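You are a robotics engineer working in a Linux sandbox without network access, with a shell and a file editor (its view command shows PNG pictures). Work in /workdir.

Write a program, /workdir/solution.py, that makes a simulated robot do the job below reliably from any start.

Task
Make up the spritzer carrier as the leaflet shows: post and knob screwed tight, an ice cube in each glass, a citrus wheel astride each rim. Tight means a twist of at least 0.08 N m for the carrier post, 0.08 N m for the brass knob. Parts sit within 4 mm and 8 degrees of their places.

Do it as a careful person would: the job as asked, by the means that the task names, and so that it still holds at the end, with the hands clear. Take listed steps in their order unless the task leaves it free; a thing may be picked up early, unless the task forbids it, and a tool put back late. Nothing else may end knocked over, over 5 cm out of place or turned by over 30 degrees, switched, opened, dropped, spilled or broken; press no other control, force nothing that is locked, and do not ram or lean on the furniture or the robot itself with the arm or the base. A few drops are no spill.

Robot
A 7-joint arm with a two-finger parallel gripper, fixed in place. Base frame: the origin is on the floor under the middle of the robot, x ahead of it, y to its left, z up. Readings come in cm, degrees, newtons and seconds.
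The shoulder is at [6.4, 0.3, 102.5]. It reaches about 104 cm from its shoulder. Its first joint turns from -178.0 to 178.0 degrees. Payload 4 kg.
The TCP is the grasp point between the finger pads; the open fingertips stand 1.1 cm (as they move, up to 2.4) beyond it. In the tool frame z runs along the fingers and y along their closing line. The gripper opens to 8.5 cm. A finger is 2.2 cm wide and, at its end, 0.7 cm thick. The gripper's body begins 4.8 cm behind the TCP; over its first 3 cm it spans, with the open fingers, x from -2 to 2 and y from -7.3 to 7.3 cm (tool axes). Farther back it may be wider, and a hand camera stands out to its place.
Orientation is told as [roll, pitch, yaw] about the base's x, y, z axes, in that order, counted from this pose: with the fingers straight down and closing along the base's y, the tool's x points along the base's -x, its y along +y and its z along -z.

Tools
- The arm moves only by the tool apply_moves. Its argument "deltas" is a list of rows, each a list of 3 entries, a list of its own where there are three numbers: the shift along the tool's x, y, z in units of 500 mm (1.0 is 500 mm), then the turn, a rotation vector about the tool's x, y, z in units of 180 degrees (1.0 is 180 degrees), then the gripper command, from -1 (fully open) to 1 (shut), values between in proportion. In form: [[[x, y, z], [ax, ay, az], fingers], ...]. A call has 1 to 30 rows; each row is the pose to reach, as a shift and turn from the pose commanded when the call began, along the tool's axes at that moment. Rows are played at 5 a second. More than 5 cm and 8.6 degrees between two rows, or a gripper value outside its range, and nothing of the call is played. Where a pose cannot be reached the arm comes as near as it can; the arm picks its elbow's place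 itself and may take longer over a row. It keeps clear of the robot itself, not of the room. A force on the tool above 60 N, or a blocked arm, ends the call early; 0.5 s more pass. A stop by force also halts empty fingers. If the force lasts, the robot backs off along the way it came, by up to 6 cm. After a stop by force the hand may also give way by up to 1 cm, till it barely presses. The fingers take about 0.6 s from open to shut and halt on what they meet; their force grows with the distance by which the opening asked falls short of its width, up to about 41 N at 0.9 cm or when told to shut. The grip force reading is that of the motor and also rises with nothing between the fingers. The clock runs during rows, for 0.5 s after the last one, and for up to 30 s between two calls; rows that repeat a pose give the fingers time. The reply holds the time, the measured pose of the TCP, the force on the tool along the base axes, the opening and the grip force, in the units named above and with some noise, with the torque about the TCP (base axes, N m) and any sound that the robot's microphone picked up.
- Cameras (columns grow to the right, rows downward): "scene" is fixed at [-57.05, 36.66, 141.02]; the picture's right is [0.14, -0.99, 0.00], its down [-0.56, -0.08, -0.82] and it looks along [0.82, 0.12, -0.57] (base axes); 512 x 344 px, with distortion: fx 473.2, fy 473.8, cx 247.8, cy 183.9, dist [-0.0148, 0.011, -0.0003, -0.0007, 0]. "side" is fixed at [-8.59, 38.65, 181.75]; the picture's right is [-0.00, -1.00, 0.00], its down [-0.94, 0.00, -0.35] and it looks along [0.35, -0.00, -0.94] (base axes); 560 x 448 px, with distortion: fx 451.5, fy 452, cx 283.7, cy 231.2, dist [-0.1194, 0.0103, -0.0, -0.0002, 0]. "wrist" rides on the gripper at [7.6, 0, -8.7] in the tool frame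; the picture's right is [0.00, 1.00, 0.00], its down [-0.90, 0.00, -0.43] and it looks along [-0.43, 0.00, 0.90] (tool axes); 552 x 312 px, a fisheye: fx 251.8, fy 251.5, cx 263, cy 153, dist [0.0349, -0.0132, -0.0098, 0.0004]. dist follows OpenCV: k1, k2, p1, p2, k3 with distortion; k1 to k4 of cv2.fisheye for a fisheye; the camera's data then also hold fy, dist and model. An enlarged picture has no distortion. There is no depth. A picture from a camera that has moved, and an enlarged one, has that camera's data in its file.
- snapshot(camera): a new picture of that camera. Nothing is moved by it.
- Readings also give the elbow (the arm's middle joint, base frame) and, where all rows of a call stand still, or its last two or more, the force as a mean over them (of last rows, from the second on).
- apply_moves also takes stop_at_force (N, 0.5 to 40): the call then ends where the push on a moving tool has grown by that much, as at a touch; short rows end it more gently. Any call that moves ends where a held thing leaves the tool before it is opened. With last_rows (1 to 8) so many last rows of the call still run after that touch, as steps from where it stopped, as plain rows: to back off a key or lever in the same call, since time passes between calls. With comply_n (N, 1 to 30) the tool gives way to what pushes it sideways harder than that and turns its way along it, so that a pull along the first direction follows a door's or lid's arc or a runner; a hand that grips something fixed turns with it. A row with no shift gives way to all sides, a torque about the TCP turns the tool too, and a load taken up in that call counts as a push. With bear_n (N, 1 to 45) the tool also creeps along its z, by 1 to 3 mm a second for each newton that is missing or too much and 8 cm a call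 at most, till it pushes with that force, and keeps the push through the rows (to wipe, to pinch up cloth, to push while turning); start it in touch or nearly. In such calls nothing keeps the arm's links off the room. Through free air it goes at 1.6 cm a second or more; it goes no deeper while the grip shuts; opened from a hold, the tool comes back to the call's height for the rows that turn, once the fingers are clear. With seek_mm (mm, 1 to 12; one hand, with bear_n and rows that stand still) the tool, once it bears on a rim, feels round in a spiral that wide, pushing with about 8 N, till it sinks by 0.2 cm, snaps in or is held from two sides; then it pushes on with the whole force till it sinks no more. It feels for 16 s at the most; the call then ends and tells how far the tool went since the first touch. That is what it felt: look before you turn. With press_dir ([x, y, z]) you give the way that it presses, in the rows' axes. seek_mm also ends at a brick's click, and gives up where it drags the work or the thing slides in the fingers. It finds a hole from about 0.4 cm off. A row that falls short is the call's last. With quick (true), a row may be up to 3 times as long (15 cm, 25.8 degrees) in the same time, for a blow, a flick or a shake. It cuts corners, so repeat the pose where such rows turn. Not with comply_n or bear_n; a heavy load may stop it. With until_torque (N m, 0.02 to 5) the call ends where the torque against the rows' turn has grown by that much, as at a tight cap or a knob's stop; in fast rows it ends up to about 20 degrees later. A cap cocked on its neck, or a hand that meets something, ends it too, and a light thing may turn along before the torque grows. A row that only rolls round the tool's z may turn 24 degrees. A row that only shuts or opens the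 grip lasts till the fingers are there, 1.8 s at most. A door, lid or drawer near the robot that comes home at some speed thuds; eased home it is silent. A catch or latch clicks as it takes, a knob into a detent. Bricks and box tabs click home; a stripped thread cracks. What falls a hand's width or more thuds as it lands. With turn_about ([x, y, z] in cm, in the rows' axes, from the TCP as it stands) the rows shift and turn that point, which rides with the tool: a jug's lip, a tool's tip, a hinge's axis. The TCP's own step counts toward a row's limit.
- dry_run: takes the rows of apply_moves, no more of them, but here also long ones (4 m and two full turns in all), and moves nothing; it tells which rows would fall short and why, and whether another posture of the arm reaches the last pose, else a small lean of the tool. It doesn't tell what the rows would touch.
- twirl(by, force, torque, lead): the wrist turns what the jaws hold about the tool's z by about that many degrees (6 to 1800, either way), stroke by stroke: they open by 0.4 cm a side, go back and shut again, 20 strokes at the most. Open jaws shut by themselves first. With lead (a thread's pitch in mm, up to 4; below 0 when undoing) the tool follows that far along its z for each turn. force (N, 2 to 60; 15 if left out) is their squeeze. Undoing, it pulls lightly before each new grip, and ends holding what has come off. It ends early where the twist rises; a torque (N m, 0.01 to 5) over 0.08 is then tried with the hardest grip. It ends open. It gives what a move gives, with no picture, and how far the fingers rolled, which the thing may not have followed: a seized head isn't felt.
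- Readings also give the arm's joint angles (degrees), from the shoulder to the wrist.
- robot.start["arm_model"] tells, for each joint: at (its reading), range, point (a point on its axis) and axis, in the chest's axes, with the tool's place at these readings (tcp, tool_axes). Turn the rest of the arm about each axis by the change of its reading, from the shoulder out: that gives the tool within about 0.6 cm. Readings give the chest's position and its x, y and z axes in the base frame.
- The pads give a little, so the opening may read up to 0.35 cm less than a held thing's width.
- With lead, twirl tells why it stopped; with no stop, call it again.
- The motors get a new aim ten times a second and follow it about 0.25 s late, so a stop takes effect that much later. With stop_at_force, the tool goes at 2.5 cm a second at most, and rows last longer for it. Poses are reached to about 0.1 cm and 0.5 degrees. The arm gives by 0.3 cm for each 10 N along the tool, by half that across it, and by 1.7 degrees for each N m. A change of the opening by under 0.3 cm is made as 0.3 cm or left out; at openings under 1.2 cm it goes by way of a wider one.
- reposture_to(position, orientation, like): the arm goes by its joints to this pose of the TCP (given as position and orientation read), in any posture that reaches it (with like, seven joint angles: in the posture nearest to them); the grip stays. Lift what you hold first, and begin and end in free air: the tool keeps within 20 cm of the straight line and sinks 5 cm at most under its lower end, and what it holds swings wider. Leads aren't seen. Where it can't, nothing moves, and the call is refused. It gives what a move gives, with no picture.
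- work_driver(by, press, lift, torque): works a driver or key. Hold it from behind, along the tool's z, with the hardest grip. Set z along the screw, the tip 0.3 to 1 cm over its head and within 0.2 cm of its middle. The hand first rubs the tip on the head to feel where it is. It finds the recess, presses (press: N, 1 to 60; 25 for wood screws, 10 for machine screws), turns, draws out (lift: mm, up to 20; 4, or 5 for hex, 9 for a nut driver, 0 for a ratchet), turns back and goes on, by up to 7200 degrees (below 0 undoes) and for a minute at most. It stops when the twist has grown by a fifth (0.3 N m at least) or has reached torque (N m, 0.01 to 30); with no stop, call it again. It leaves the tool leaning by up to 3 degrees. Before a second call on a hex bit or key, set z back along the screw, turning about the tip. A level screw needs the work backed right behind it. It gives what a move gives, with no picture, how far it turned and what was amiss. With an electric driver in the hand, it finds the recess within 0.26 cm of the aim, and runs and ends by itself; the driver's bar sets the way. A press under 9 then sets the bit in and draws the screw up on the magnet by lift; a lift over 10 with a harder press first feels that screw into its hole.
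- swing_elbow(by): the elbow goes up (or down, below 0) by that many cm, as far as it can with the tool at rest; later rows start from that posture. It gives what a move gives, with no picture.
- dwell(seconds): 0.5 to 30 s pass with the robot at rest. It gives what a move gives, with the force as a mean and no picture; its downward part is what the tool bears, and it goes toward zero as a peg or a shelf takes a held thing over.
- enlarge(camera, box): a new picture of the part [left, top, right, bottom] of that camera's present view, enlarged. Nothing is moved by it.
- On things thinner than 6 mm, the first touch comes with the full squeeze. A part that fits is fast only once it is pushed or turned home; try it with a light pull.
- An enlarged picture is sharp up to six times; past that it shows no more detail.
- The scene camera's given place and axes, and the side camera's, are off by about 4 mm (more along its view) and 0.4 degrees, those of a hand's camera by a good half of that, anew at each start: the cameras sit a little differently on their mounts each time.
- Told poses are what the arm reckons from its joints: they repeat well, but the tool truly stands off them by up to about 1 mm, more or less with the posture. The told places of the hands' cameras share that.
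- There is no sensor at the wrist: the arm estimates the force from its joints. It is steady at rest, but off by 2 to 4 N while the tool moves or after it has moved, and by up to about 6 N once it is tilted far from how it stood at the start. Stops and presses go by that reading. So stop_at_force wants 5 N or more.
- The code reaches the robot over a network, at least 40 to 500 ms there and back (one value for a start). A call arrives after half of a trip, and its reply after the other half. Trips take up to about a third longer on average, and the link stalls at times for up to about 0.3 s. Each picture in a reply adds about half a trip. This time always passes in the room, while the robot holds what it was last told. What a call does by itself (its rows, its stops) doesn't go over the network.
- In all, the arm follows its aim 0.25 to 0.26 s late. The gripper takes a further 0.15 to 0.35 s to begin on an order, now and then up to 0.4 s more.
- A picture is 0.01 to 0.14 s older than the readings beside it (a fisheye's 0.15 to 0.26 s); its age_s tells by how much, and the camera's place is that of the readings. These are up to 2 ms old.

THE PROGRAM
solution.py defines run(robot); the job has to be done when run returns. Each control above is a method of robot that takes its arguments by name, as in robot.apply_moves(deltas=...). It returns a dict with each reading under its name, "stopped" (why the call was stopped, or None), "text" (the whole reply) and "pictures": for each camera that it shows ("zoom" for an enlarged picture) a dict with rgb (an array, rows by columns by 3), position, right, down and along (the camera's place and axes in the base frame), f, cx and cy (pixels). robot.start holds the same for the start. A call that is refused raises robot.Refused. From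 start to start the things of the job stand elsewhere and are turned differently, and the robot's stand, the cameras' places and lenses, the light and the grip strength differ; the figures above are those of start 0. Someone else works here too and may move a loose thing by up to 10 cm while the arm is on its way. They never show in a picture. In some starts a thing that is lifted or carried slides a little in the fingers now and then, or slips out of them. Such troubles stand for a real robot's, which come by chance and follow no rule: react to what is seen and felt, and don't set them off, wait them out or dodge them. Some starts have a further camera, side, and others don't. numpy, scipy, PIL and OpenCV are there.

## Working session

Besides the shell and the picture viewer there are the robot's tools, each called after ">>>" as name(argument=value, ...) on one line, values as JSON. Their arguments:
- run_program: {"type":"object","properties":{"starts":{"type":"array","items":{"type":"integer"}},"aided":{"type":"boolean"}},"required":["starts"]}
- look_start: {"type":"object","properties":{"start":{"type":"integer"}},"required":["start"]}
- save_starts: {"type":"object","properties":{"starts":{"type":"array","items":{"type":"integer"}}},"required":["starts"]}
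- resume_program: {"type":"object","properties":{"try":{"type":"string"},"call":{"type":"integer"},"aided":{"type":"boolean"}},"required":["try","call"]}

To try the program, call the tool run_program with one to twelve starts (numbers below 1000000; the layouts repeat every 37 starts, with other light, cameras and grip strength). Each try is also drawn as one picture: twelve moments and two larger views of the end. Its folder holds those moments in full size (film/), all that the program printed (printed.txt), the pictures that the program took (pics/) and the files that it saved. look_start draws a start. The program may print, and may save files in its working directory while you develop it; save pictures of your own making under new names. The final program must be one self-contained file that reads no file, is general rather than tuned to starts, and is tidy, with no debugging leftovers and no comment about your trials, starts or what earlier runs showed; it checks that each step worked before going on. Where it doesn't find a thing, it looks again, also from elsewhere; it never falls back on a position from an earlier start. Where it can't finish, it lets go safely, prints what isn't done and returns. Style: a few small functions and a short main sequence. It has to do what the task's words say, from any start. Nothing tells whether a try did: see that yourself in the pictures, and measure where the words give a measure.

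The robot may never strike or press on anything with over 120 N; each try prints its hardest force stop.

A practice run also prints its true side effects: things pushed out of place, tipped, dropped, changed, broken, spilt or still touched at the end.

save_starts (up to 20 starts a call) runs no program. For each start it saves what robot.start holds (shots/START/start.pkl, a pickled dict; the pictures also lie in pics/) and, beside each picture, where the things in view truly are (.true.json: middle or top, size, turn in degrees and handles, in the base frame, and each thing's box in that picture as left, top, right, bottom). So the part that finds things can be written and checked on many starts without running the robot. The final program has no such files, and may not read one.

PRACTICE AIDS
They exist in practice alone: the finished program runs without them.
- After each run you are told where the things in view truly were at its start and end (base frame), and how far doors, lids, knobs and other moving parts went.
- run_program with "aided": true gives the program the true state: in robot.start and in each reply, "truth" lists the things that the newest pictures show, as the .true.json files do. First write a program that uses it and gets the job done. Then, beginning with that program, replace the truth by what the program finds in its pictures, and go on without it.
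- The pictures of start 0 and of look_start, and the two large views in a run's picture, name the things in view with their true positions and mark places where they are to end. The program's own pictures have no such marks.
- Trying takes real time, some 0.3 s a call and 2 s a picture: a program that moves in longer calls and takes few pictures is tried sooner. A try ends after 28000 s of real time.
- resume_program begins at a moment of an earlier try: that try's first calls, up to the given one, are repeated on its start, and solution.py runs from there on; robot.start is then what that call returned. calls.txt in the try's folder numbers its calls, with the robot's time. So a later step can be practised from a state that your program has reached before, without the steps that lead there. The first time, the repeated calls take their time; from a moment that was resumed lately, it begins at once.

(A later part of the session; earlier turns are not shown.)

```bash
cd /workdir; cat src/g_job.py
```

```text
# ---------------------------------------------------------------- the job

# Openings for the ice: a firm hold short of the full squeeze, and the little room there is inside a glass.
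ICE_GRIP, ICE_RELEASE = 2.27, 3.0
# How far above its place a thing first meets it, how low it is brought, and below what height it is seated.
Entry = namedtuple("Entry", "meets lowest seated")
ENTRY = {"post": Entry(CARRIER_STUD, 0.1, 0.72), "knob": Entry(POST_STUD, 0.5, 1.3),
         "glass": Entry(DECK - POCKET_FLOOR, -0.2, 0.6), "cube": Entry(GLASS_HEIGHT - GLASS_FLOOR, 5.25, 6.1),
         "wheel": Entry(3.1, 0.05, 0.6)}
PATIENCE = 8


class Job:
    def __init__(self, robot):
        self.arm = Arm(robot)
        self.scene = Scene(self.arm)
        self.held, self.grasp, self.in_hand = None, None, None
        self.ice_tilt, self.tries = 10.5, 0

    # -- choosing

    def goal(self, place):
        """The pose in which the thing is let go."""
        return raised(self.scene.target(place), ENTRY["cube"].lowest * (place.kind == "cube"))

    def space_for(self, thing, place):
        """The obstacles to a thing's move: all but the thing, what it rests on and the glass that takes it."""
        support = not thing.is_stray and SUPPORTS.get(thing.kind)
        goal = self.goal(place)[:2, 3]
        return self.scene.space(lambda other: other is thing or other.kind == support or (
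            thing.kind in SUPPORTS and other.kind == "glass" and norm(other.pose[:2, 3] - goal) < 4))

    def plan(self, thing, source, place):
        """A fallen wheel whose slot cannot be seen is first let go in the open, so that it topples onto a face."""
        if thing.hides_slot:
            space = self.scene.space(lambda other: other is thing)
            return plan_shift(space, "wheel", source, self.scene.area, leaning_wheel(40).rest, lambda spot: True)
        return plan_move(self.space_for(thing, place), thing.kind, source, self.goal(place), self.scene.area)

    def choose(self, place):
        """The loose thing that is easiest to bring to the place, strays first, and the plan for it."""
        things = [thing for thing in self.scene.loose if (thing.kind, thing.flavour) == (place.kind, place.flavour)]
        if not things:
            raise Trouble(f"no {place.name} was found")
        things, best = [thing for thing in things if thing.is_stray] or things, (None, NO_PLAN)
        for thing in sorted(things, key=lambda thing: abs(norm(thing.middle - self.arm.shoulder) - 55)):
            best = min(best, (thing, self.plan(thing, thing.pose, place)), key=lambda item: item[1].cost)
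            if best[1].cost < 0.5:
                break
        return best if best[0] else self.make_room(things[0], place)

    def make_room(self, wanted, place):
        """A plan that shifts a thing which is hard to get at, or else one of its neighbours."""
        def suits(spot):
            if thing is wanted:
                return self.plan(wanted, spot, place).grasp
            return norm(spot[:3, 3] - wanted.middle) > 20

        for thing in sorted(self.scene.loose, key=lambda thing: norm(thing.middle - wanted.middle)):
            if norm(thing.middle - wanted.middle) < 18 and any(thing.look is look for look in ON_TABLE[thing.kind]):
                space = self.scene.space(lambda other: other is thing)
                plan = plan_shift(space, thing.kind, thing.pose, self.scene.area, thing.look.rest, suits)
                if plan.grasp:
                    return thing, plan
        return wanted, NO_PLAN

    # -- taking

    def close_on(self, thing, plan):
        arm, grasp = self.arm, plan.grasp
        thing.pose, arm.gap = plan.source, OPEN
        arm.travel(arm.lifted(thing.pose @ grasp.tool @ shift(z=-STAND_OFF), 0), self.scene.space())
        self.scene.sight(thing)
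        arm.gap = grasp.loose
        arm.move(arm.lifted(thing.pose @ grasp.tool @ shift(z=-STAND_OFF + 1.5), 0))
        if arm.feel(thing.pose @ grasp.tool) > 0.4:
            raise Trouble(f"something is in the way of the {thing.kind}")
        self.held, self.grasp, self.in_hand = thing, grasp, inv(arm.at) @ thing.pose
        self.in_hand[1, 3] = inv(grasp.tool)[1, 3]
        try:
            arm.pinch(ICE_GRIP if thing.kind == "cube" else 0)
            self.check_grip()
        except Trouble:
            self.let_go()
            raise
        self.scene.loose = [other for other in self.scene.loose if other is not thing]
        arm.load = apply(self.in_hand, SKINS[thing.kind])

    def drag(self, thing):
        """Draw a thing out into the open, with the shut fingers resting on its top."""
        arm = self.arm
        tool, step = plan_drag(self.scene.space(lambda other: other is thing), thing, self.scene.area)
        arm.gap, self.tries = 0, 0
        arm.travel(arm.lifted(tool, 3), self.scene.space())
        arm.feel(raised(tool, -0.4), 0.3)
        pressed = raised(arm.aim, -0.25)
        arm.play([pressed, shift(*step) @ pressed], 0.5, stop_at_force=20)

    def take(self, thing, plan):
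        """Pick a thing up. One that has fallen to where no grasp fits, or works, is dragged out instead."""
        self.tries += 1
        if thing.is_stray and (self.tries > 2 or not plan.grasp):
            self.drag(thing)
            raise Trouble(f"the {thing.kind} had to be dragged out")
        if not plan.grasp:
            raise Trouble(f"the {thing.kind} is out of reach")
        self.close_on(thing, plan)
        self.tries = 0
        self.lift()

    def lift(self):
        self.arm.follow([self.arm.lifted(self.arm.aim, h) for h in np.arange(0.5, 5, 0.75)])
        self.check_grip()

    def holding(self):
        return self.held and self.arm.reply["finger_gap"] > 0.4 and self.arm.reply["grasp_force"] > 1.0

    def check_grip(self):
        if not (self.holding() and -0.45 < self.arm.reply["finger_gap"] - self.grasp.width < 0.3):
            raise Trouble(f"the {self.held.kind} is not in the fingers")

    def measure_held(self, view):
        """See how the thing lies in the fingers now, as it may have slid down or tilted."""
        arm, kind = self.arm, self.held.kind
        pinch = apply(arm.at, [0, 0, finger_tip(self.grasp.width) - self.grasp.bite])
        pivot = shift(*pinch) @ turn("z", bearing(arm.at[:, 1]) - 90)
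        spread = {"post": (0.12, 0.03, 0.5, 0.2, 1, 0.2), "glass": (0.1, 0.03, 0.5, 0.2, 1.5, 0.2)
                  }.get(kind, (0.06, 0.03, 0.4, 0.2, 0.5, 0.2))
        pose, share = None, 0.0
        for sunk in (0, 0.6, 1.2, 1.8, 2.6):
            found = fit(OUTLINES[kind], [view], raised(arm.at @ self.in_hand, -sunk), spread, 0.6, pivot)
            if found[1] > share + 0.1:
                pose, share = found
        if share < LIKELY:
            raise Trouble(f"the {kind} has slid in the fingers")
        self.in_hand = inv(arm.at) @ pose
        arm.load = apply(self.in_hand, SKINS[kind])

    # -- putting down

    def tool_for(self, pose):
        return pose @ inv(self.in_hand)

    def held_parts(self):
        return [apply(self.arm.at @ self.in_hand, part) for part in SHAPES[self.held.kind]]

    def let_go(self, gap=None):
        self.arm.grip(gap or self.grasp.loose)
        self.held, self.arm.load = None, None

    def withdraw(self):
        self.arm.play([self.arm.lifted(self.arm.aim, h) for h in (0.5, 1.5, 3, 5, 7, 9, 9)])

    def set_aside(self, pose):
        """Put the held thing down, by feel alone if its lie in the fingers cannot be seen."""
        arm, thing = self.arm, self.held
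        arm.travel(arm.lifted(self.tool_for(pose), 5), self.scene.space())
        with suppress(Trouble):
            self.measure_held(self.look_at_held())
        arm.feel(self.tool_for(raised(pose, -0.15)), 0.3)
        self.let_go()
        thing.pose = pose
        self.scene.loose.append(thing)
        self.withdraw()

    def look_at_held(self):
        return self.scene.look(np.vstack(self.held_parts()))

    def line_up(self, place, spin):
        """Bring the held thing just over its place, by what the camera sees of both."""
        arm, scene, kind = self.arm, self.scene, place.kind

        def over(height):
            return self.tool_for(raised(scene.target(place) @ spin, ENTRY[kind].meets + height))

        arm.travel(over(3.5), scene.space())
        self.check_grip()
        scene.track_carrier([arm.picture(scene.carrier.points)], self.held_parts(), slack=0.5)
        if kind in STUDS:
            view = scene.look(np.vstack(self.held_parts() + [apply(scene.carrier.pose, STUDS[kind])]))
            self.measure_held(view)
            stud = Outline([STUDS[kind]], "yellow", 0.6)
            pose, share = fit([stud], [view], scene.carrier.pose, (0.1, 0.1, 0, 0, 0, 0), 0.3)
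            if share > LIKELY:
                scene.carrier.pose = pose
        else:
            self.measure_held(self.look_at_held())
        arm.move(over(0.6), 1.0)

    def lower(self, place, spin):
        """Lower the held thing till it rests, feeling for the way in if need be; tells whether it is seated."""
        target, entry = self.scene.target(place) @ spin, ENTRY[place.kind]

        def seated():
            return (self.arm.at @ self.in_hand)[2, 3] - target[2, 3] < entry.seated

        self.arm.feel(self.tool_for(raised(target, entry.lowest)), 0.2)
        if place.kind in ("post", "glass") and not seated():
            self.arm.seek()
        return seated()

    def put(self, place, spin):
        """Put the held thing into its place; the knob is turned a little, till its thread has taken."""
        arm, kind = self.arm, place.kind
        if kind == "knob":
            spin = inv(self.scene.target(place)) @ self.wound_up(self.scene.target(place))
        for _ in range(3):
            self.line_up(place, spin)
            if self.lower(place, spin):
                break
        else:
            raise Trouble(f"the {kind} does not go into its place")
        if kind == "knob":
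            arm.play([arm.aim @ turn("z", angle) for angle in (90, 180)], bear_n=5)
        self.let_go({"post": FROM_ABOVE["post"].loose, "cube": ICE_RELEASE}.get(kind))
        place.filled = True
        self.withdraw()

    # -- screwing

    def wound_up(self, pose):
        """The pose turned so that the wrist, holding the thing from above, has room for a long stroke."""
        return shift(*pose[:3, 3]) @ turn("z", bearing(pose[:3, 3] - self.arm.shoulder) + 80)

    def screw(self, place):
        arm, grasp = self.arm, FROM_ABOVE[place.kind]
        tool = self.wound_up(raised(self.scene.target(place), ENTRY[place.kind].meets / 3)) @ grasp.tool
        arm.gap = grasp.loose
        arm.travel(raised(tool, 6), self.scene.space())
        if arm.feel(tool) > 0.4:
            raise Trouble(f"the {place.kind} does not stand on its stud")
        for _ in range(6):
            place.done = arm.twirl()
            if place.done:
                return self.withdraw()
            arm.follow(arm.between(arm.aim, self.wound_up(arm.at) @ hand(0)))
            arm.raise_elbow()
        raise Trouble(f"the {place.kind} does not get tight")

    # -- correcting

    def space_round(self, glass):
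        return self.scene.space(lambda other: norm(other.pose[:2, 3] - glass[:2, 3]) < 1)

    def handle_glass(self, glass, grasps, motions):
        """Grip a placed glass so that the first possible of the motions can follow; returns that motion."""
        space = self.space_round(glass)
        for motion in motions:
            if (plan := plan_handling(space, glass, grasps, motion)).grasp:
                self.close_on(Thing("glass", glass, LOOKS["glass"]), plan)
                return motion
        raise Trouble("the glass is out of reach")

    def turn_ice(self, place):
        """Turn the glass in its pocket, as far as there is room, till the cube is square with the carrier."""
        glass = self.scene.target(self.scene.seat(place))

        def turning(angle, tool):
            return [glass @ turn("z", share * angle) @ inv(glass) @ tool for share in (0.5, 1)]

        twist = -difference(glass, place.seen)[5]
        motion = self.handle_glass(glass, GRASPS["glass"][:4], [partial(turning, twist / n) for n in (1, 2, 3, 6)])
        self.arm.follow(motion(self.arm.aim))
        self.let_go()
        self.withdraw()

    def jerking(self, tool, slide):
        """Poses from the tool's on that tilt the held glass almost till its ice slides that way, and jerk it."""
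        hinge = shift(*tool[:3, 3]) @ turn("z", bearing(slide))
        steps = [(share, 0) for share in (0, 0.35, 0.65, 0.85, 0.95, 1, 1)]
        steps += [(1, 1.0), (1, 0), (1, 0)] * int(np.clip(round(norm(slide) / 0.2), 1, 3))
        steps += [(share, 0) for share in (0.8, 0.4, 0, 0)]
        return [hinge @ shift(jerk) @ turn("y", share * self.ice_tilt) @ inv(hinge) @ tool for share, jerk in steps]

    def coax_ice(self, slide, yaw, space):
        """Jerk the held glass, a little at a time, till its ice is seen in the middle or it slides in the fingers."""
        arm, hover = self.arm, self.arm.aim
        self.measure_held(self.look_at_held())
        for _ in range(20):
            poses = self.jerking(hover, slide)
            if not near(self.in_hand, inv(self.grasp.tool), 1.0, 5) or space.cost(poses, self.grasp.width) == np.inf:
                return
            arm.follow(poses)
            view = self.look_at_held()
            self.measure_held(view)
            floor = arm.at @ self.in_hand @ shift(z=GLASS_FLOOR)
            if (ice := find_held_ice(view, floor, yaw)) is None:
                return
            before, slide, yaw = slide, (floor - ice)[:3, 3], bearing(ice[:, 0])
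            moved = (before - slide) @ before / norm(before)
            self.ice_tilt = np.clip(self.ice_tilt + 3 * np.clip(0.1 - moved, -0.3, 0.1), 9, 13)
            if norm(slide) < 0.14:
                return

    def centre_ice(self, place):
        """Lift the glass and shake its ice to the middle: over its pocket, or else over a free spot of the table."""
        arm, scene, seat = self.arm, self.scene, self.scene.seat(place)
        glass, slide = scene.target(seat), -scene.target(place)[:3, :3] @ scene.offset(place)[:3]
        space = self.space_round(glass)

        def shaking(spot, tool):
            return self.jerking(arm.lifted(shift(*(spot - glass)[:3, 3]) @ tool, 5.1), slide)

        spots = chain([glass], islice(free_spots(space, "glass", scene.area, shift(), (0,)), 4))
        motion = self.handle_glass(glass, LOOKING_IN, (partial(shaking, spot) for spot in spots))
        hover, spin = motion(arm.aim)[0], bearing((inv(glass) @ self.held.pose)[:, 0])
        self.lift()
        arm.travel(hover, scene.space())
        with suppress(Trouble):
            self.coax_ice(slide, bearing(place.seen[:, 0]), space)
        self.put(seat, turn("z", spin))

    def reseat(self, place):
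        thing, place.filled = Thing(place.kind, place.seen, LOOKS[place.kind]), False
        thing.flavour = place.flavour
        self.carry(thing, self.plan(thing, thing.pose, place), place)

    def correct(self, place):
        """Put right a thing that does not sit true; ice may bounce as it lands in its glass."""
        place.corrections += 1
        if place.kind != "cube":
            self.reseat(place)
        elif norm(self.scene.offset(place)[:3]) < TRUE_ENOUGH:
            self.turn_ice(place)
        else:
            self.centre_ice(place)

    # -- one step

    def carry(self, thing, plan, place):
        """Take the thing to its place, or to the spot on the way there that the plan names."""
        goal = self.goal(place)
        self.take(thing, plan)
        spin = inv(goal) @ plan.target
        if norm(spin[:3, 3]) < 0.01:
            self.put(place, spin)
        else:
            self.set_aside(plan.target)
            thing.look = min(ON_TABLE[thing.kind], key=lambda look: abs(look.rest[2, 2] - thing.pose[2, 2]))
        if thing.hides_slot:
            raise Trouble("the wheel had to be laid flat")

    def bring(self, place):
        for _ in range(6):
            self.carry(*self.choose(place), place)
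            if place.filled:
                return
        raise Trouble(f"the {place.name} could not be brought within reach")

    def check(self, place):
        self.scene.inspect([other for other in self.scene.places if other.pocket == place.pocket])
        if not place.filled:
            raise Trouble(f"the {place.name} is not in its place")

    def fill(self, place):
        self.scene.begun.add(place.kind)
        place.attempts += 1
        for _ in range(8):
            if not place.filled:
                self.bring(place)
            elif place.kind in STUDS:
                self.screw(place)
            else:
                self.correct(place)
            self.check(place)
            if place.done:
                return
        raise Trouble(f"the {place.name} does not sit true")

    def next_place(self):
        """The leaflet's order; within a step the far side of the carrier comes first, and a stubborn place last."""
        def rank(place):
            distance = norm(self.scene.target(place)[:3, 3] - self.arm.shoulder)
            return list(ENTRY).index(place.kind), place.attempts // 5, -distance

        return min(self.scene.undone(), key=rank)

    def recover(self):
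        """Get clear after a trouble. What is still held goes back to where it came from, or else straight down."""
        arm, troubles = self.arm, (Trouble, self.arm.robot.Refused)
        with suppress(*troubles):
            self.withdraw()
        with suppress(*troubles):
            if self.holding():
                self.set_aside(self.held.pose)
        with suppress(*troubles):
            if self.holding():
                arm.feel(raised(arm.aim, TABLE - lowest(arm.aim, arm.gap, arm.load)))
                self.let_go()
                self.withdraw()
        with suppress(*troubles):
            self.held, arm.load = None, None
            arm.grip(OPEN)

    def stand_clear(self):
        with suppress(Trouble, self.arm.robot.Refused):
            self.arm.play(self.arm.column(self.arm.aim, max(SURVEY_HEIGHT - self.arm.aim[2, 3], 0)))


def run(robot):
    job, setbacks = Job(robot), Counter()
    scene = job.scene
    while scene.undone() and setbacks[len(scene.undone())] < PATIENCE:
        try:
            scene.survey()
            while scene.undone():
                job.fill(job.next_place())
            scene.inspect(scene.places)
        except (Trouble, robot.Refused) as trouble:
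            print(f"Looking again: {trouble}.")
            job.recover()
        setbacks[len(scene.undone())] += 1
    job.stand_clear()
    undone = ", ".join(place.name for place in scene.undone())
    print(f"Not done: {undone}." if undone else "The carrier is made up.")
```

```bash
cd /workdir; cat src/c_vision.py; cat tmp/off.py; cat tmp/dev.py; cat tmp/rec.py
```

```text
# ---------------------------------------------------------------- vision
# A thing is known by outlines: parts whose picture stands out in a colour channel by some contrast.

Outline = namedtuple("Outline", "parts channel contrast")
# A look is a thing in one resting pose. It is sought by its signs in a plan at some height and at
# these yaws; then its outlines are fitted with some play.
Look = namedtuple("Look", "outlines signs rest height blur yaws play")
FLAT, ROUND = (1, 1, 0, 0, 0, 10), (1, 1, 0, 0, 0, 0)
# Shares of an outline that has to meet edges in the pictures.
LIKELY, FAIR, SURE = 0.3, 0.45, 0.55
OUTLINES = {
    "carrier": [Outline(SHAPES["carrier"], "warm", 0.5),
                Outline([rings((2.98, DECK), at=at) for at in POCKETS], "dark", 0.25)],
    "post": [Outline(SHAPES["post"], "warm", 0.5)],
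    "knob": [Outline(SHAPES["knob"], "yellow", 0.9)],
    "glass": [Outline([rings((2.9, GLASS_HEIGHT))], "dark", 0.3), Outline([rings((2.62, GLASS_HEIGHT))], "light", 0.3)],
    "cube": [Outline(SHAPES["cube"], "cool", 0.1)],
    "wheel": [Outline(SHAPES["wheel"], "yellow", 0.8)],
    "leaflet": [Outline(SHAPES["leaflet"][:1], "light", 0.4)],
}
RIM = rings((2.62, GLASS_HEIGHT), (2.9, GLASS_HEIGHT)).reshape(2, -1, 3)
SIGNS = {
    **OUTLINES,
    "post": OUTLINES["post"] + [Outline([rings((1.5, 0), (1.5, 1.5))], "yellow", 0.7)],
    "glass": [Outline([RIM[:, [k - 1, k]].reshape(-1, 3) for k in range(RIM.shape[1])], "dark", 0.8)],
    "cube": OUTLINES["cube"] + [Outline([rings((0.8, 1.4))], "berry", 0.15)],
    "leaflet": [Outline([box((-21, 21), (0, 3), (0,))], "light", 0.4)],
}


def look_of(kind, rest, height, blur, yaws=(0,), play=FLAT):
    return Look(OUTLINES[kind], SIGNS[kind], rest, height, blur, yaws, play)


def lying_glass(tilt, yaws):
    """A glass on its side, or with one end up on something, shows only faint edges."""
    rest = shift(z=2.9 * np.sin(np.radians(tilt)) + 4.25 * np.cos(np.radians(tilt))) @ turn("y", tilt)
    return Look([Outline(SHAPES["glass"], "dark", 0.1)], [Outline(SHAPES["glass"], "edges", 0.01)],
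                rest @ shift(z=-4.25), rest[2, 3], 1.0, yaws, (1, 1, 0.3, 0, 5, 10))


def leaning_post(tilt):
    height, outlines = 1.2 + 6.25 * abs(np.cos(np.radians(tilt))), [Outline(SHAPES["post"], "yellow", 0.3)]
    return Look(outlines, outlines + SIGNS["post"][1:], shift(z=height) @ turn("y", tilt) @ shift(z=-6.25), height,
                0.8, range(0, 360, 8), (1, 1, 0.4, 0, 6, 10))


def leaning_wheel(tilt):
    rest = shift(z=2.38 * np.cos(np.radians(tilt)) + 0.39 * abs(np.sin(np.radians(tilt)))) @ turn("x", tilt)
    return look_of("wheel", rest, rest[2, 3] + 0.5, 0.8, range(0, 180, 15), (1, 1, 0.2, 12, 0, 10))


def on_deck(looks):
    return [look._replace(rest=raised(look.rest, DECK), height=look.height + DECK) for look in looks]


# Things as they are laid out.
LOOKS = {
    "carrier": look_of("carrier", shift(), DECK, 1.5, range(0, 90, 6)),
    "post": look_of("post", shift(-6.75, 0, 1.5) @ turn("y", 91), 1.5, 0.8, range(0, 360, 8), (1, 1, 0.1, 0, 1.5, 10)),
    "knob": look_of("knob", shift(), 2.2, 0.8, play=ROUND),
    "glass": look_of("glass", shift(), GLASS_HEIGHT, 0.35, play=ROUND),
    "cube": look_of("cube", shift(z=0.5), 1.9, 0.7, range(0, 90, 15)),
    "wheel": look_of("wheel", shift(z=2.95), 3.6, 0.8, range(0, 180, 15)),
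    "leaflet": look_of("leaflet", shift(), 0.0, 1.5),
}
# Things on the bare table, as they are set down there and as they may lie after a fall.
ON_TABLE = {
    "post": [LOOKS["post"]],
    "knob": [LOOKS["knob"],
             look_of("knob", shift(-1.5, 0, 1.09) @ turn("y", 66), 1.9, 0.8, range(0, 360, 15), (1, 1, 0.1, 0, 3, 20))],
    "glass": [LOOKS["glass"], lying_glass(90, range(0, 180, 10)), lying_glass(68, range(0, 360, 10))],
    "cube": [look_of("cube", shift(), 1.4, 0.7, range(0, 90, 15))],
    "wheel": [look_of("wheel", shift(z=2.38), 3.0, 0.8, range(0, 180, 15)),
              look_of("wheel", shift(z=0.4) @ turn("x", 90), 0.8, 0.8, play=ROUND)],
}
# Things that have fallen against something, or onto the carrier's wood.
ASKEW = {"post": [leaning_post(tilt) for tilt in (90, 72, 108)],
         "wheel": [leaning_wheel(tilt) for tilt in (0, 40, -40, 75, -75)]}


def colour_cast(pictures):
    """The camera's tint, as log ratios of red to green and green to blue, taken from the grey table."""
    logs = np.log(np.concatenate([p["rgb"][:2 * len(p["rgb"]) // 3].reshape(-1, 3) for p in pictures]) + 4.0)
    return np.median(logs[:, :2] - logs[:, 1:], axis=0)


def camera_pose(picture):
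    return np.vstack([np.c_[picture["right"], picture["down"], picture["along"], picture["position"]], [0, 0, 0, 1]])


def edges(rgb):
    light = np.log(cv2.GaussianBlur(rgb.astype(np.float32), (0, 0), 0.8) + 4).mean(axis=2)
    return np.minimum(abs(light - cv2.GaussianBlur(light, (0, 0), 2.5)), 0.05)


class View:
    """An enlarged picture from the hand's camera. The mount corrects the camera's told place, screens hide
    parts of the view, and edges that an earlier picture from the same place shows too are left out."""

    def __init__(self, picture, cast, mount, screens):
        self.told, self.mount = camera_pose(picture), mount
        self.f, self.centre = picture["f"], np.array([picture["cx"], picture["cy"]])
        logs = np.log(cv2.GaussianBlur(picture["rgb"].astype(np.float32), (0, 0), 0.8) + 4)
        red, yellow = logs[..., 0] - logs[..., 1] - float(cast[0]), logs[..., 1] - logs[..., 2] - float(cast[1])
        light = logs.mean(axis=2)
        self.channels = {"light": light, "dark": -light, "red": red, "yellow": np.clip(yellow, 0, 1),
                         "warm": np.clip(red + np.minimum(yellow, 0.4), -0.1, 0.7),
                         "cool": np.clip(-yellow - np.minimum(red, 0), -0.1, 0.25),
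                         "berry": np.clip(red - yellow, -0.05, 0.3), "edges": edges(picture["rgb"])}
        if "earlier" in picture:
            old = cv2.dilate(cv2.GaussianBlur(edges(picture["earlier"]), (0, 0), 1), np.ones((3, 3)))
            self.channels["edges"] = np.maximum(self.channels["edges"] - old, 0)
        self.clear = np.pad(np.ones(np.array(light.shape) - 2, np.float32), 1)
        for part in screens:
            corners = np.clip(self.project(part), -5e3, 5e3).astype(np.int32)
            cv2.fillConvexPoly(self.clear, cv2.convexHull(corners), 0)
        self.clear = cv2.erode(self.clear, np.ones((11, 11)))

    def project(self, points):
        seen = apply(inv(self.told @ self.mount), points)
        return self.centre + self.f * seen[..., :2] / np.maximum(seen[..., 2:], 0.5)

    def read(self, channel, pixels):
        image = self.clear if channel == "clear" else self.channels[channel]
        return cv2.remap(image, pixels.astype(np.float32), None, cv2.INTER_LINEAR, borderMode=cv2.BORDER_REPLICATE)

    def silhouette(self, parts, pose):
        """Points of the parts that make their visible outline, and its outward normals in the picture."""
        hulls = []
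        for part in parts:
            pixels = self.project(apply(pose, part)).astype(np.float32)
            order = cv2.convexHull(pixels, returnPoints=False).ravel()
            hulls.append((part[order], pixels[order]))
        points, normals = [], []
        for own, (corners, pixels) in enumerate(hulls):
            sides = np.roll(pixels, -1, axis=0) - pixels
            lengths = norm(sides, axis=1) + 1e-6
            marks = np.r_[0, np.cumsum(lengths)]
            along = np.linspace(0, marks[-1], int(np.clip(marks[-1] / 5, 8, 120)), endpoint=False)
            i = np.searchsorted(marks, along, side="right") - 1
            share = ((along - marks[i]) / lengths[i])[:, None]
            point = corners[i] * (1 - share) + np.roll(corners, -1, axis=0)[i] * share
            pixel = self.project(apply(pose, point))
            keep = self.read("clear", pixel[None])[0] > 0.5
            for other, (_, hull) in enumerate(hulls):
                if other != own:
                    keep &= [cv2.pointPolygonTest(hull, tuple(p), True) < -1.5 for p in pixel]
            points.append(point[keep])
            normals.append((sides[i, ::-1] * [1, -1] / lengths[i, None])[keep])
        return np.vstack(points), np.vstack(normals)

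    def trace(self, outline, pose, reach):
        """The picture's edges within reach of an outline, or None where too little of it is in view."""
        points, normals = self.silhouette(outline.parts, pose)
        if len(points) < 6:
            return None
        scale = self.f / max(apply(inv(self.told) @ pose, points)[:, 2].mean(), 1.0)
        width = int(np.clip(reach * scale, 2, 80))
        offsets = np.arange(-width - 3, width + 3.1, 0.5)
        pixels = self.project(apply(pose, points))
        across = pixels[:, None] + offsets[:, None] * normals[:, None]
        profile = sum(self.read(outline.channel, across + k * (normals[:, ::-1] * [1, -1])[:, None])
                      for k in (-1.5, 0, 1.5)) / 3
        slope = -8 * ndimage.gaussian_filter1d(profile, 2.0, axis=1, order=1)[:, 5:-5] / outline.contrast
        before, peak, after = slope[:, :-2], slope[:, 1:-1], slope[:, 2:]
        merit = (peak >= before) * (peak > after) * peak * (1 - 0.3 * (offsets[6:-6] / width) ** 2)
        best = np.arange(len(merit)), merit.argmax(axis=1)
        place = offsets[6 + best[1]] + 0.25 * ((before - after) / np.minimum(before - 2 * peak + after, -1e-6))[best]
        is_edge = merit[best] > 0.25
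        return Trace(self, points, normals, pixels + (place * is_edge)[:, None] * normals, is_edge, scale)


class Trace(namedtuple("Trace", "view points normals pixels is_edge scale")):
    def misses(self, pose):
        """How far the outline at this pose lies from the edges, in units of what they can tell."""
        apart = ((self.view.project(apply(pose, self.points)) - self.pixels) * self.normals).sum(axis=1)
        return np.where(self.is_edge, apart / (0.7 + 0.03 * self.scale), 100.0)


def settle(misses, start, spread, slack):
    """Robust least squares; spread tells how far each unknown is expected to stray from zero."""
    x, stiffness = start.copy(), 1 / np.maximum(spread, 1e-6) ** 2
    for _ in range(4):
        r = misses(x)
        slopes = np.stack([(misses(x + 1e-3 * e) - r) / 1e-3 if s else 0 * r
                           for e, s in zip(np.eye(len(x)), spread)], axis=1)
        weights = 0.2 / (1 + (r / slack) ** 2) ** 2
        x -= np.linalg.solve(slopes.T * weights @ slopes + np.diag(stiffness), slopes.T @ (weights * r) + stiffness * x)
    return x


def fit(outlines, views, pose, spread, reach, pivot=None):
    """Move the pose about the pivot till the outlines lie on the pictures' edges. Twelve spreads instead
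    of six fit the camera's mount too. Returns the pose and the share of the outline that met an edge."""
    pivot = pose if pivot is None else pivot
    spread, mount = np.array(spread, float), views[0].mount

    def placed(x):
        if len(x) > 6:
            for view in views:
                view.mount = mount @ nudge(x[6:])
        return pivot @ nudge(x[:6]) @ inv(pivot) @ pose

    def misses(x):
        where = placed(x)
        return np.concatenate([trace.misses(where) for trace in traces])

    x = np.zeros(len(spread))
    for stride in np.geomspace(reach, 0.12, 4):
        traces = [t for view in views for o in outlines if (t := view.trace(o, placed(x), stride))]
        if not traces:
            return pose, 0.0
        x = settle(misses, x, spread, 1 + 10 * stride)
    hits = abs(misses(x)) < 2
    return placed(x), hits.sum() / (len(hits) + 5)


def best_first(found):
    """Finds, each with the share of its outline that was seen, in the order of that share."""
    return sorted(found, key=lambda find: -find[1])


def seen_from_above(views, channel, grid):
    """The views' mean picture on a level grid of points, and where any of them shows it."""
    total, count = 0.0, 0.0
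    for view in views:
        pixels = view.project(grid)
        clear = view.read("clear", pixels)
        total, count = total + clear * view.read(channel, pixels), count + clear
    seen = count > 0.5
    nearest = ndimage.distance_transform_edt(~seen, return_distances=False, return_indices=True)
    return (total / np.maximum(count, 0.5))[tuple(nearest)], seen


def stencil(outline, pose, blur, step):
    """A filter that gives 1 where the outline's plan stands out by its contrast."""
    plans = [apply(pose, part)[:, :2] for part in outline.parts]
    grid = level_grid((0, 0), max(abs(plan).max() for plan in plans) + 3 * blur, 1.0, step)
    image = np.clip(0.5 - np.min([outside(plan, grid) for plan in plans], axis=0) / step, 0, 1).astype(np.float32)
    edge = image - cv2.GaussianBlur(image, (0, 0), blur / step)
    return edge / (edge * image).sum() / outline.contrast


def level_grid(centre, radius, height, step):
    steps = step * np.arange(-int(radius / step), int(radius / step) + 1)
    x, y = np.meshgrid(centre[0] + steps, centre[1] + steps)
    return np.dstack([x, y, np.full_like(x, height)])


def search(look, views, centre, radius, count):
    """Up to count fitted poses of a thing within a radius, as (pose, share of its outline seen), best first."""
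    step = min(look.blur / 2, 0.5)
    size = max(norm(apply(look.rest, part)[:, :2], axis=1).max() for o in look.outlines for part in o.parts)
    grid = level_grid(centre, radius + size, TABLE + look.height, step)
    plans = [seen_from_above(views, outline.channel, grid) for outline in look.signs]
    scores = np.array([np.min([cv2.filter2D(plan, -1, stencil(o, turn("z", yaw) @ look.rest, look.blur, step))
                               for o, (plan, _) in zip(look.signs, plans)], axis=0) for yaw in look.yaws])
    score = scores.max(axis=0) * plans[0][1] * (norm(grid[..., :2] - centre[:2], axis=2) <= radius)
    found = []
    while len(found) < count and score.max() > 0.15:
        cell = np.unravel_index(score.argmax(), score.shape)
        frame = shift(*grid[cell][:2], TABLE) @ turn("z", look.yaws[scores[:, cell[0], cell[1]].argmax()])
        found.append(fit(look.outlines, views, frame @ look.rest, look.play, look.blur, frame))
        score[norm(grid - grid[cell], axis=2) < max(2.5, size / 2)] = 0
    return best_first(found)


def find_slot(views, pose):
    """The flat wheel's pose, rolled till its slot lies on the dullest spoke of its upper face."""
    angles = np.arange(0, 360, 2)
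    spokes = np.array([apply(turn("y", angle), [(0, 0.39, -r) for r in (0.8, 1.1, 1.4, 1.7)]) for angle in angles])
    vivid = sum(seen_from_above(views, channel, apply(pose, spokes))[0] for channel in ("light", "yellow"))
    return pose @ turn("y", angles[ndimage.gaussian_filter1d(vivid.mean(axis=1), 4, mode="wrap").argmin()])


def find_ice(view, floor):
    """The middle of the bluish patch over a glass's floor, as a shift from that floor's middle, or None."""
    grid = level_grid((0, 0), 2.4, 1.4, 0.1)
    patch = (seen_from_above([view], "cool", apply(floor, grid))[0] > 0.02) & (norm(grid[..., :2], axis=2) < 2.4)
    return shift(*grid[patch].mean(axis=0)[:2]) if patch.mean() > 0.12 else None


def find_held_ice(view, floor, yaw):
    """The pose of the ice on a held glass's floor, or None. The wall bends the light, so only the mouth is used."""
    mouth = view.project(apply(floor, rings((2.5, GLASS_HEIGHT - GLASS_FLOOR)))).astype(np.int32)
    view.clear = cv2.fillConvexPoly(np.zeros_like(view.clear), mouth, 1)
    height = floor[2, 3] - TABLE
    look = Look(OUTLINES["cube"], OUTLINES["cube"], shift(z=height), height + 2.7, 0.5, (yaw,), (0.5, 0.5, 0, 0, 0, 5))
    return next((pose for pose, share in search(look, [view], floor[:3, 3], 1.0, 1) if share > FAIR), None)


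def find_foot(views, pose):
    """The lying glass's pose, end for end if the thick foot, which bends the light more, is at its other end."""
    poses = pose, pose @ shift(z=GLASS_HEIGHT) @ turn("y", 180)
    band = np.array([box((0,), np.linspace(-2.4, 2.4, 25), np.linspace(0.4, 1.4, 11))])
    return max(poses, key=lambda pose: seen_from_above(views, "edges", apply(pose, band))[0].mean())
import sys; sys.path.insert(0,'/workdir/tmp')
import rec
exec(open('/workdir/final.py').read())
np.set_printoptions(precision=2,suppress=True,linewidth=200,sign=' ')
def mk(r,screens=()):
    r=dict(r,fingers=[apply(r['tool'],p) for p in finger_shape(r['gap'])])
    return View(r,r['cast'] if r['cast'] is not None else colour_cast([r]),r['mount'] if r['mount'] is not None else np.eye(4),r['fingers']+list(screens))
def true(r,kind,xyz):
    ts=[t for t in r['truth'] or [] if kind in t['name'].split()[-1]]
    return min(ts,key=lambda t:norm(np.array(t['centre'])-xyz)) if ts else None
def draw(r,v,outs,pose,col=(0,255,0),im=None):
    im=r['rgb'].copy() if im is None else im
    for o in outs:
        p,_=v.silhouette(o.parts,pose)
        if len(p):
            for u in v.project(apply(pose,p)): cv2.circle(im,(int(round(u[0]*4)),int(round(u[1]*4))),5,col,-1,cv2.LINE_AA,2)
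    return im
def fmt(p): return '(%.2f %.2f %.2f|%.1f t%.1f)'%(*p[:3,3],bearing(p[:,0]) if abs(p[2,2])>.7 else bearing(p[:,2]),angle_between(p[:3,2],UP))
# development wrapper: logs calls, fits and truth; appended after the program
import sys,pickle,time,traceback
np.set_printoptions(precision=2,suppress=True,linewidth=200,sign=' ')
T0=time.time(); _run=run; REC=[]; DEPTH=[0]; LAST={}
def P(*a): print(' '*DEPTH[0]+' '.join(str(x) for x in a))
def fmt(p): return '(%.2f %.2f %.2f|%.1f t%.1f)'%(*p[:3,3],bearing(p[:,0]) if abs(p[2,2])>.7 else bearing(p[:,2]),angle_between(p[:3,2],UP))
KNOWN=('time','position','orientation','wrist_force','mean force','torque','finger_gap','grasp_force','joint angles','elbow','chest position','chest axes',"joints allow a turn about the tool's z of")
class Proxy:
    def __init__(s,r): s._r=r; s.start=r.start; s.Refused=r.Refused; s.n=0
    def __getattr__(s,name):
        f=getattr(s._r,name)
        def call(**kw):
            r=f(**kw); s.n+=1
            if name=='enlarge':
                LAST['truth']=r.get('truth'); P('#%d pic%d'%(s.n,len(REC)),kw['box'])
                z=dict(r['pictures']['zoom']); z['rgb']=cv2.imencode('.png',z['rgb'])[1]
                REC.append(dict(z,tool=JOB.arm.at,gap=JOB.arm.reply['finger_gap'],truth=r.get('truth'),where=[f.name for f in traceback.extract_stack()[:-1] if f.name not in('w','call')][-6:],
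                    held=JOB.held and (JOB.held.kind,JOB.in_hand.copy(),tuple(JOB.grasp)),carrier=JOB.scene.carrier and JOB.scene.carrier.pose.copy(),mount=JOB.scene.mount,cast=JOB.scene.cast,filled=[p.filled for p in JOB.scene.places]))
            else:
                extra=[l[:110] for l in r['text'].split('\n') if l.split(':')[0] not in KNOWN and l.strip()]
                P('#%d'%s.n,name[:7],len(kw.get('deltas',[])) or '',{k:v for k,v in kw.items() if k not in('deltas','position','orientation','like')} or '','t',r.get('time'),'r%d'%(time.time()-T0),r.get('position'),'F',r.get('wrist_force'),'gap',r.get('finger_gap'),r.get('grasp_force'),'q'+','.join('%d'%q for q in r.get('joint angles',[])),extra or '')
            return r
        return call
def logged(owner,name,before=None,after=None):
    f=getattr(owner,name) if owner else globals()[name]
    def w(*a,**k):
        if before: P(name,before(*a,**k))
        DEPTH[0]+=bool(before)
        try: r=f(*a,**k)
        except Trouble as e:
            if not getattr(e,'told',0): P('TROUBLE in',name,e); e.told=1
            raise
        finally: DEPTH[0]-=bool(before)
        if after and (t:=after(r,*a,**k)): P('->',name,t)
        return r
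    setattr(owner,name,w) if owner else globals().__setitem__(name,w)
def true_of(kind,xyz):
    ts=[t for t in LAST.get('truth') or [] if kind in t['name'].split()[-1]]
    if not ts: return ''
    t=min(ts,key=lambda t:norm(np.array(t['centre'])-xyz)); return 'TRUE %s y%s t%s z%s'%(t['centre'],t['yaw'],t['tilt'],t['foot_top_z'])
_search=search
def search(*a,**k):
    LAST['quiet']=1
    try: r=_search(*a,**k)
    finally: LAST['quiet']=0
    if len(a[0].yaws)>1 or a[3]>3: P('search',[k for k,l in OUTLINES.items() if l is a[0].outlines],a[0].height,' '.join('%.0f,%.0f:%.2f'%(*p[:2,3],q) for p,q in r[:8]))
    return r
logged(None,'fit',after=lambda r,o,v,p,*a,**k: None if LAST.get('quiet') or 1 else '%s q%.2f moved %s'%(fmt(r[0]),r[1],np.r_[r[0][:3,3]-p[:3,3],difference(p,r[0])[3:]]))
logged(Scene,'survey',lambda s:'',lambda r,s:'mount %s carrier %s '%(difference(np.eye(4),s.mount),fmt(s.carrier.pose))+' '.join((t.flavour or t.kind)+fmt(t.pose) for t in s.loose+[s.leaflet]))
logged(Scene,'find_strays',lambda s,k,p:k)
logged(Scene,'adopt',after=lambda r,s,t,v:s.area is not None and '%s %s %s %s'%(t.flavour or t.kind,t.middle,fmt(t.pose),true_of(t.kind,t.middle)))
_bf=best_first
def best_first(f):
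    r=_bf(f); LAST['bf']=r; return r
logged(None,'confirm',after=lambda r,rough,l,v:'%s -> %s best %s'%(rough.middle,r and fmt(r.pose),[(fmt(t.pose),'%.2f'%q) for t,q in LAST['bf'][:1]]))
logged(Scene,'sight',after=lambda r,s,t,*a:qs()[-5:]+'%s %s'%(t.middle,true_of(t.kind,t.middle)))
logged(Scene,'track_carrier',after=lambda r,s,*a,**k:qs()+fmt(s.carrier.pose)+true_of('carrier',s.carrier.middle))
logged(Scene,'judge',after=lambda r,s,p,v:'%s %s %s %s off %s %s'%(p.name,p.filled,p.done,qs(),difference(s.target(p),p.seen),true_of(p.kind,Thing(p.kind,s.target(p)).middle)))
OFF={}
logged(Scene,'judge',after=lambda r,s,p,v:OFF.__setitem__((p.kind,p.pocket),difference(s.target(p),p.seen)))
logged(Job,'fill',lambda s,p:'==== %s %s'%(p.name,fmt(s.scene.target(p))))
logged(Job,'close_on',lambda s,t,p:'%s %s cost %.1f %s'%(t.kind,fmt(t.pose),p.cost,tuple(p.grasp or ())))
_fit=fit
def fit(*a,**k):
    r=_fit(*a,**k); LAST['q']=(LAST.get('q',[])+['%.2f'%r[1]])[-4:]; return r
def qs():
    q=LAST.pop('q',[]); return 'q'+','.join(q)+' '
logged(Job,'measure_held',after=lambda r,s,*a:qs()+'%s vs plan %s %s'%(Thing(s.held.kind,s.arm.at@s.in_hand).middle,difference(np.eye(4),s.in_hand@s.grasp.tool),true_of(s.held.kind,s.arm.at[:3,3])))
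logged(Job,'lower',after=lambda r,s,p,sp:'%.2f'%((s.arm.at@s.in_hand)[2,3]-s.scene.target(p)[2,3]))
logged(None,'find_held_ice',after=lambda r,v,f,y:'tilt %.1f '%JOB.ice_tilt+('None' if r is None else str((r-f)[:2,3]))+' '+true_rel(f))
def true_rel(f):
    T=LAST.get('truth')
    if not T: return ''
    g,c=(min((t for t in T if t['name'].split()[-1]==k),key=lambda t:norm(np.array(t['centre'])-f[:3,3]),default=None) for k in('glass','cube'))
    return 'TRUE %s'%(np.array(c['centre'])-g['centre'])[:2] if g and c else 'TRUE ?'
logged(Arm,'seek',lambda s:'')
for n in ('put','set_aside','screw','line_up','recover','make_room','turn_ice','centre_ice','reseat','drag'):
    if hasattr(Job,n): logged(Job,n,lambda *a,**k:'')
_init=Job.__init__
def _i(s,r):
    global JOB; JOB=s; _init(s,r)
Job.__init__=_i
def run(robot):
    out=sys.stdout; sys.stdout=open('log.txt','w',buffering=1); t=time.time(); msg=''
    try: _run(Proxy(robot))
    except Exception: traceback.print_exc(file=sys.stdout); msg=traceback.format_exc().strip().split('\n')[-1]
    pickle.dump(REC,open('rec.pkl','wb')); print('real',time.time()-t); sys.stdout=out
    tr=[];cur=''
    for l in open('log.txt'):
        if '====' in l: cur=l.split('====')[1].split('(')[0].strip()
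        if l.strip() in('turn_ice','centre_ice','reseat','seek','drag'): tr.append(l.strip())
        if 'TROUBLE' in l: tr.append(cur+':'+l.strip()[11:60])
    print(sum(p.done for p in JOB.scene.places),'done',int(time.time()-t),'s',msg,tr,' '.join('%s %.2f/%.0f'%(k[0][0],norm(o[:2]),wrap(o[5],90)) for k,o in sorted(OFF.items()) if k[0] in('cube','wheel')))
import pickle,sys,cv2,numpy as np
sys.path.insert(0,'/workdir')
def load(run):
    R=pickle.load(open('/workdir/runs/%s/rec.pkl'%run,'rb'))
    for r in R: r['rgb']=cv2.imdecode(r['rgb'],1)
    return R
def sheet(ims,out,nc=3,size=420):
    t=[]
    for im in ims:
        s=size/max(im.shape[:2]); im=cv2.resize(im,None,fx=s,fy=s,interpolation=cv2.INTER_AREA); c=np.zeros((size,size,3),np.uint8); c[:im.shape[0],:im.shape[1]]=im; t.append(c)
    while len(t)%nc: t.append(np.zeros_like(t[0]))
    cv2.imwrite(out,np.vstack([np.hstack(t[i:i+nc]) for i in range(0,len(t),nc)])[...,::-1])
if __name__=='__main__':
    R=load(sys.argv[1])
    if len(sys.argv)==2:
        print(' '.join('%d:%s'%(i,r['where'][-3]+('/'+r['held'][0] if r['held'] else '')) for i,r in enumerate(R) if 'tour' not in r['where']))
    else:
        ii=[int(a) for a in sys.argv[2].split(',')]
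        sheet([R[i]['rgb'] for i in ii],'/workdir/tmp/a.png',int(sys.argv[3]) if len(sys.argv)>3 else 3,int(sys.argv[4]) if len(sys.argv)>4 else 420)
```

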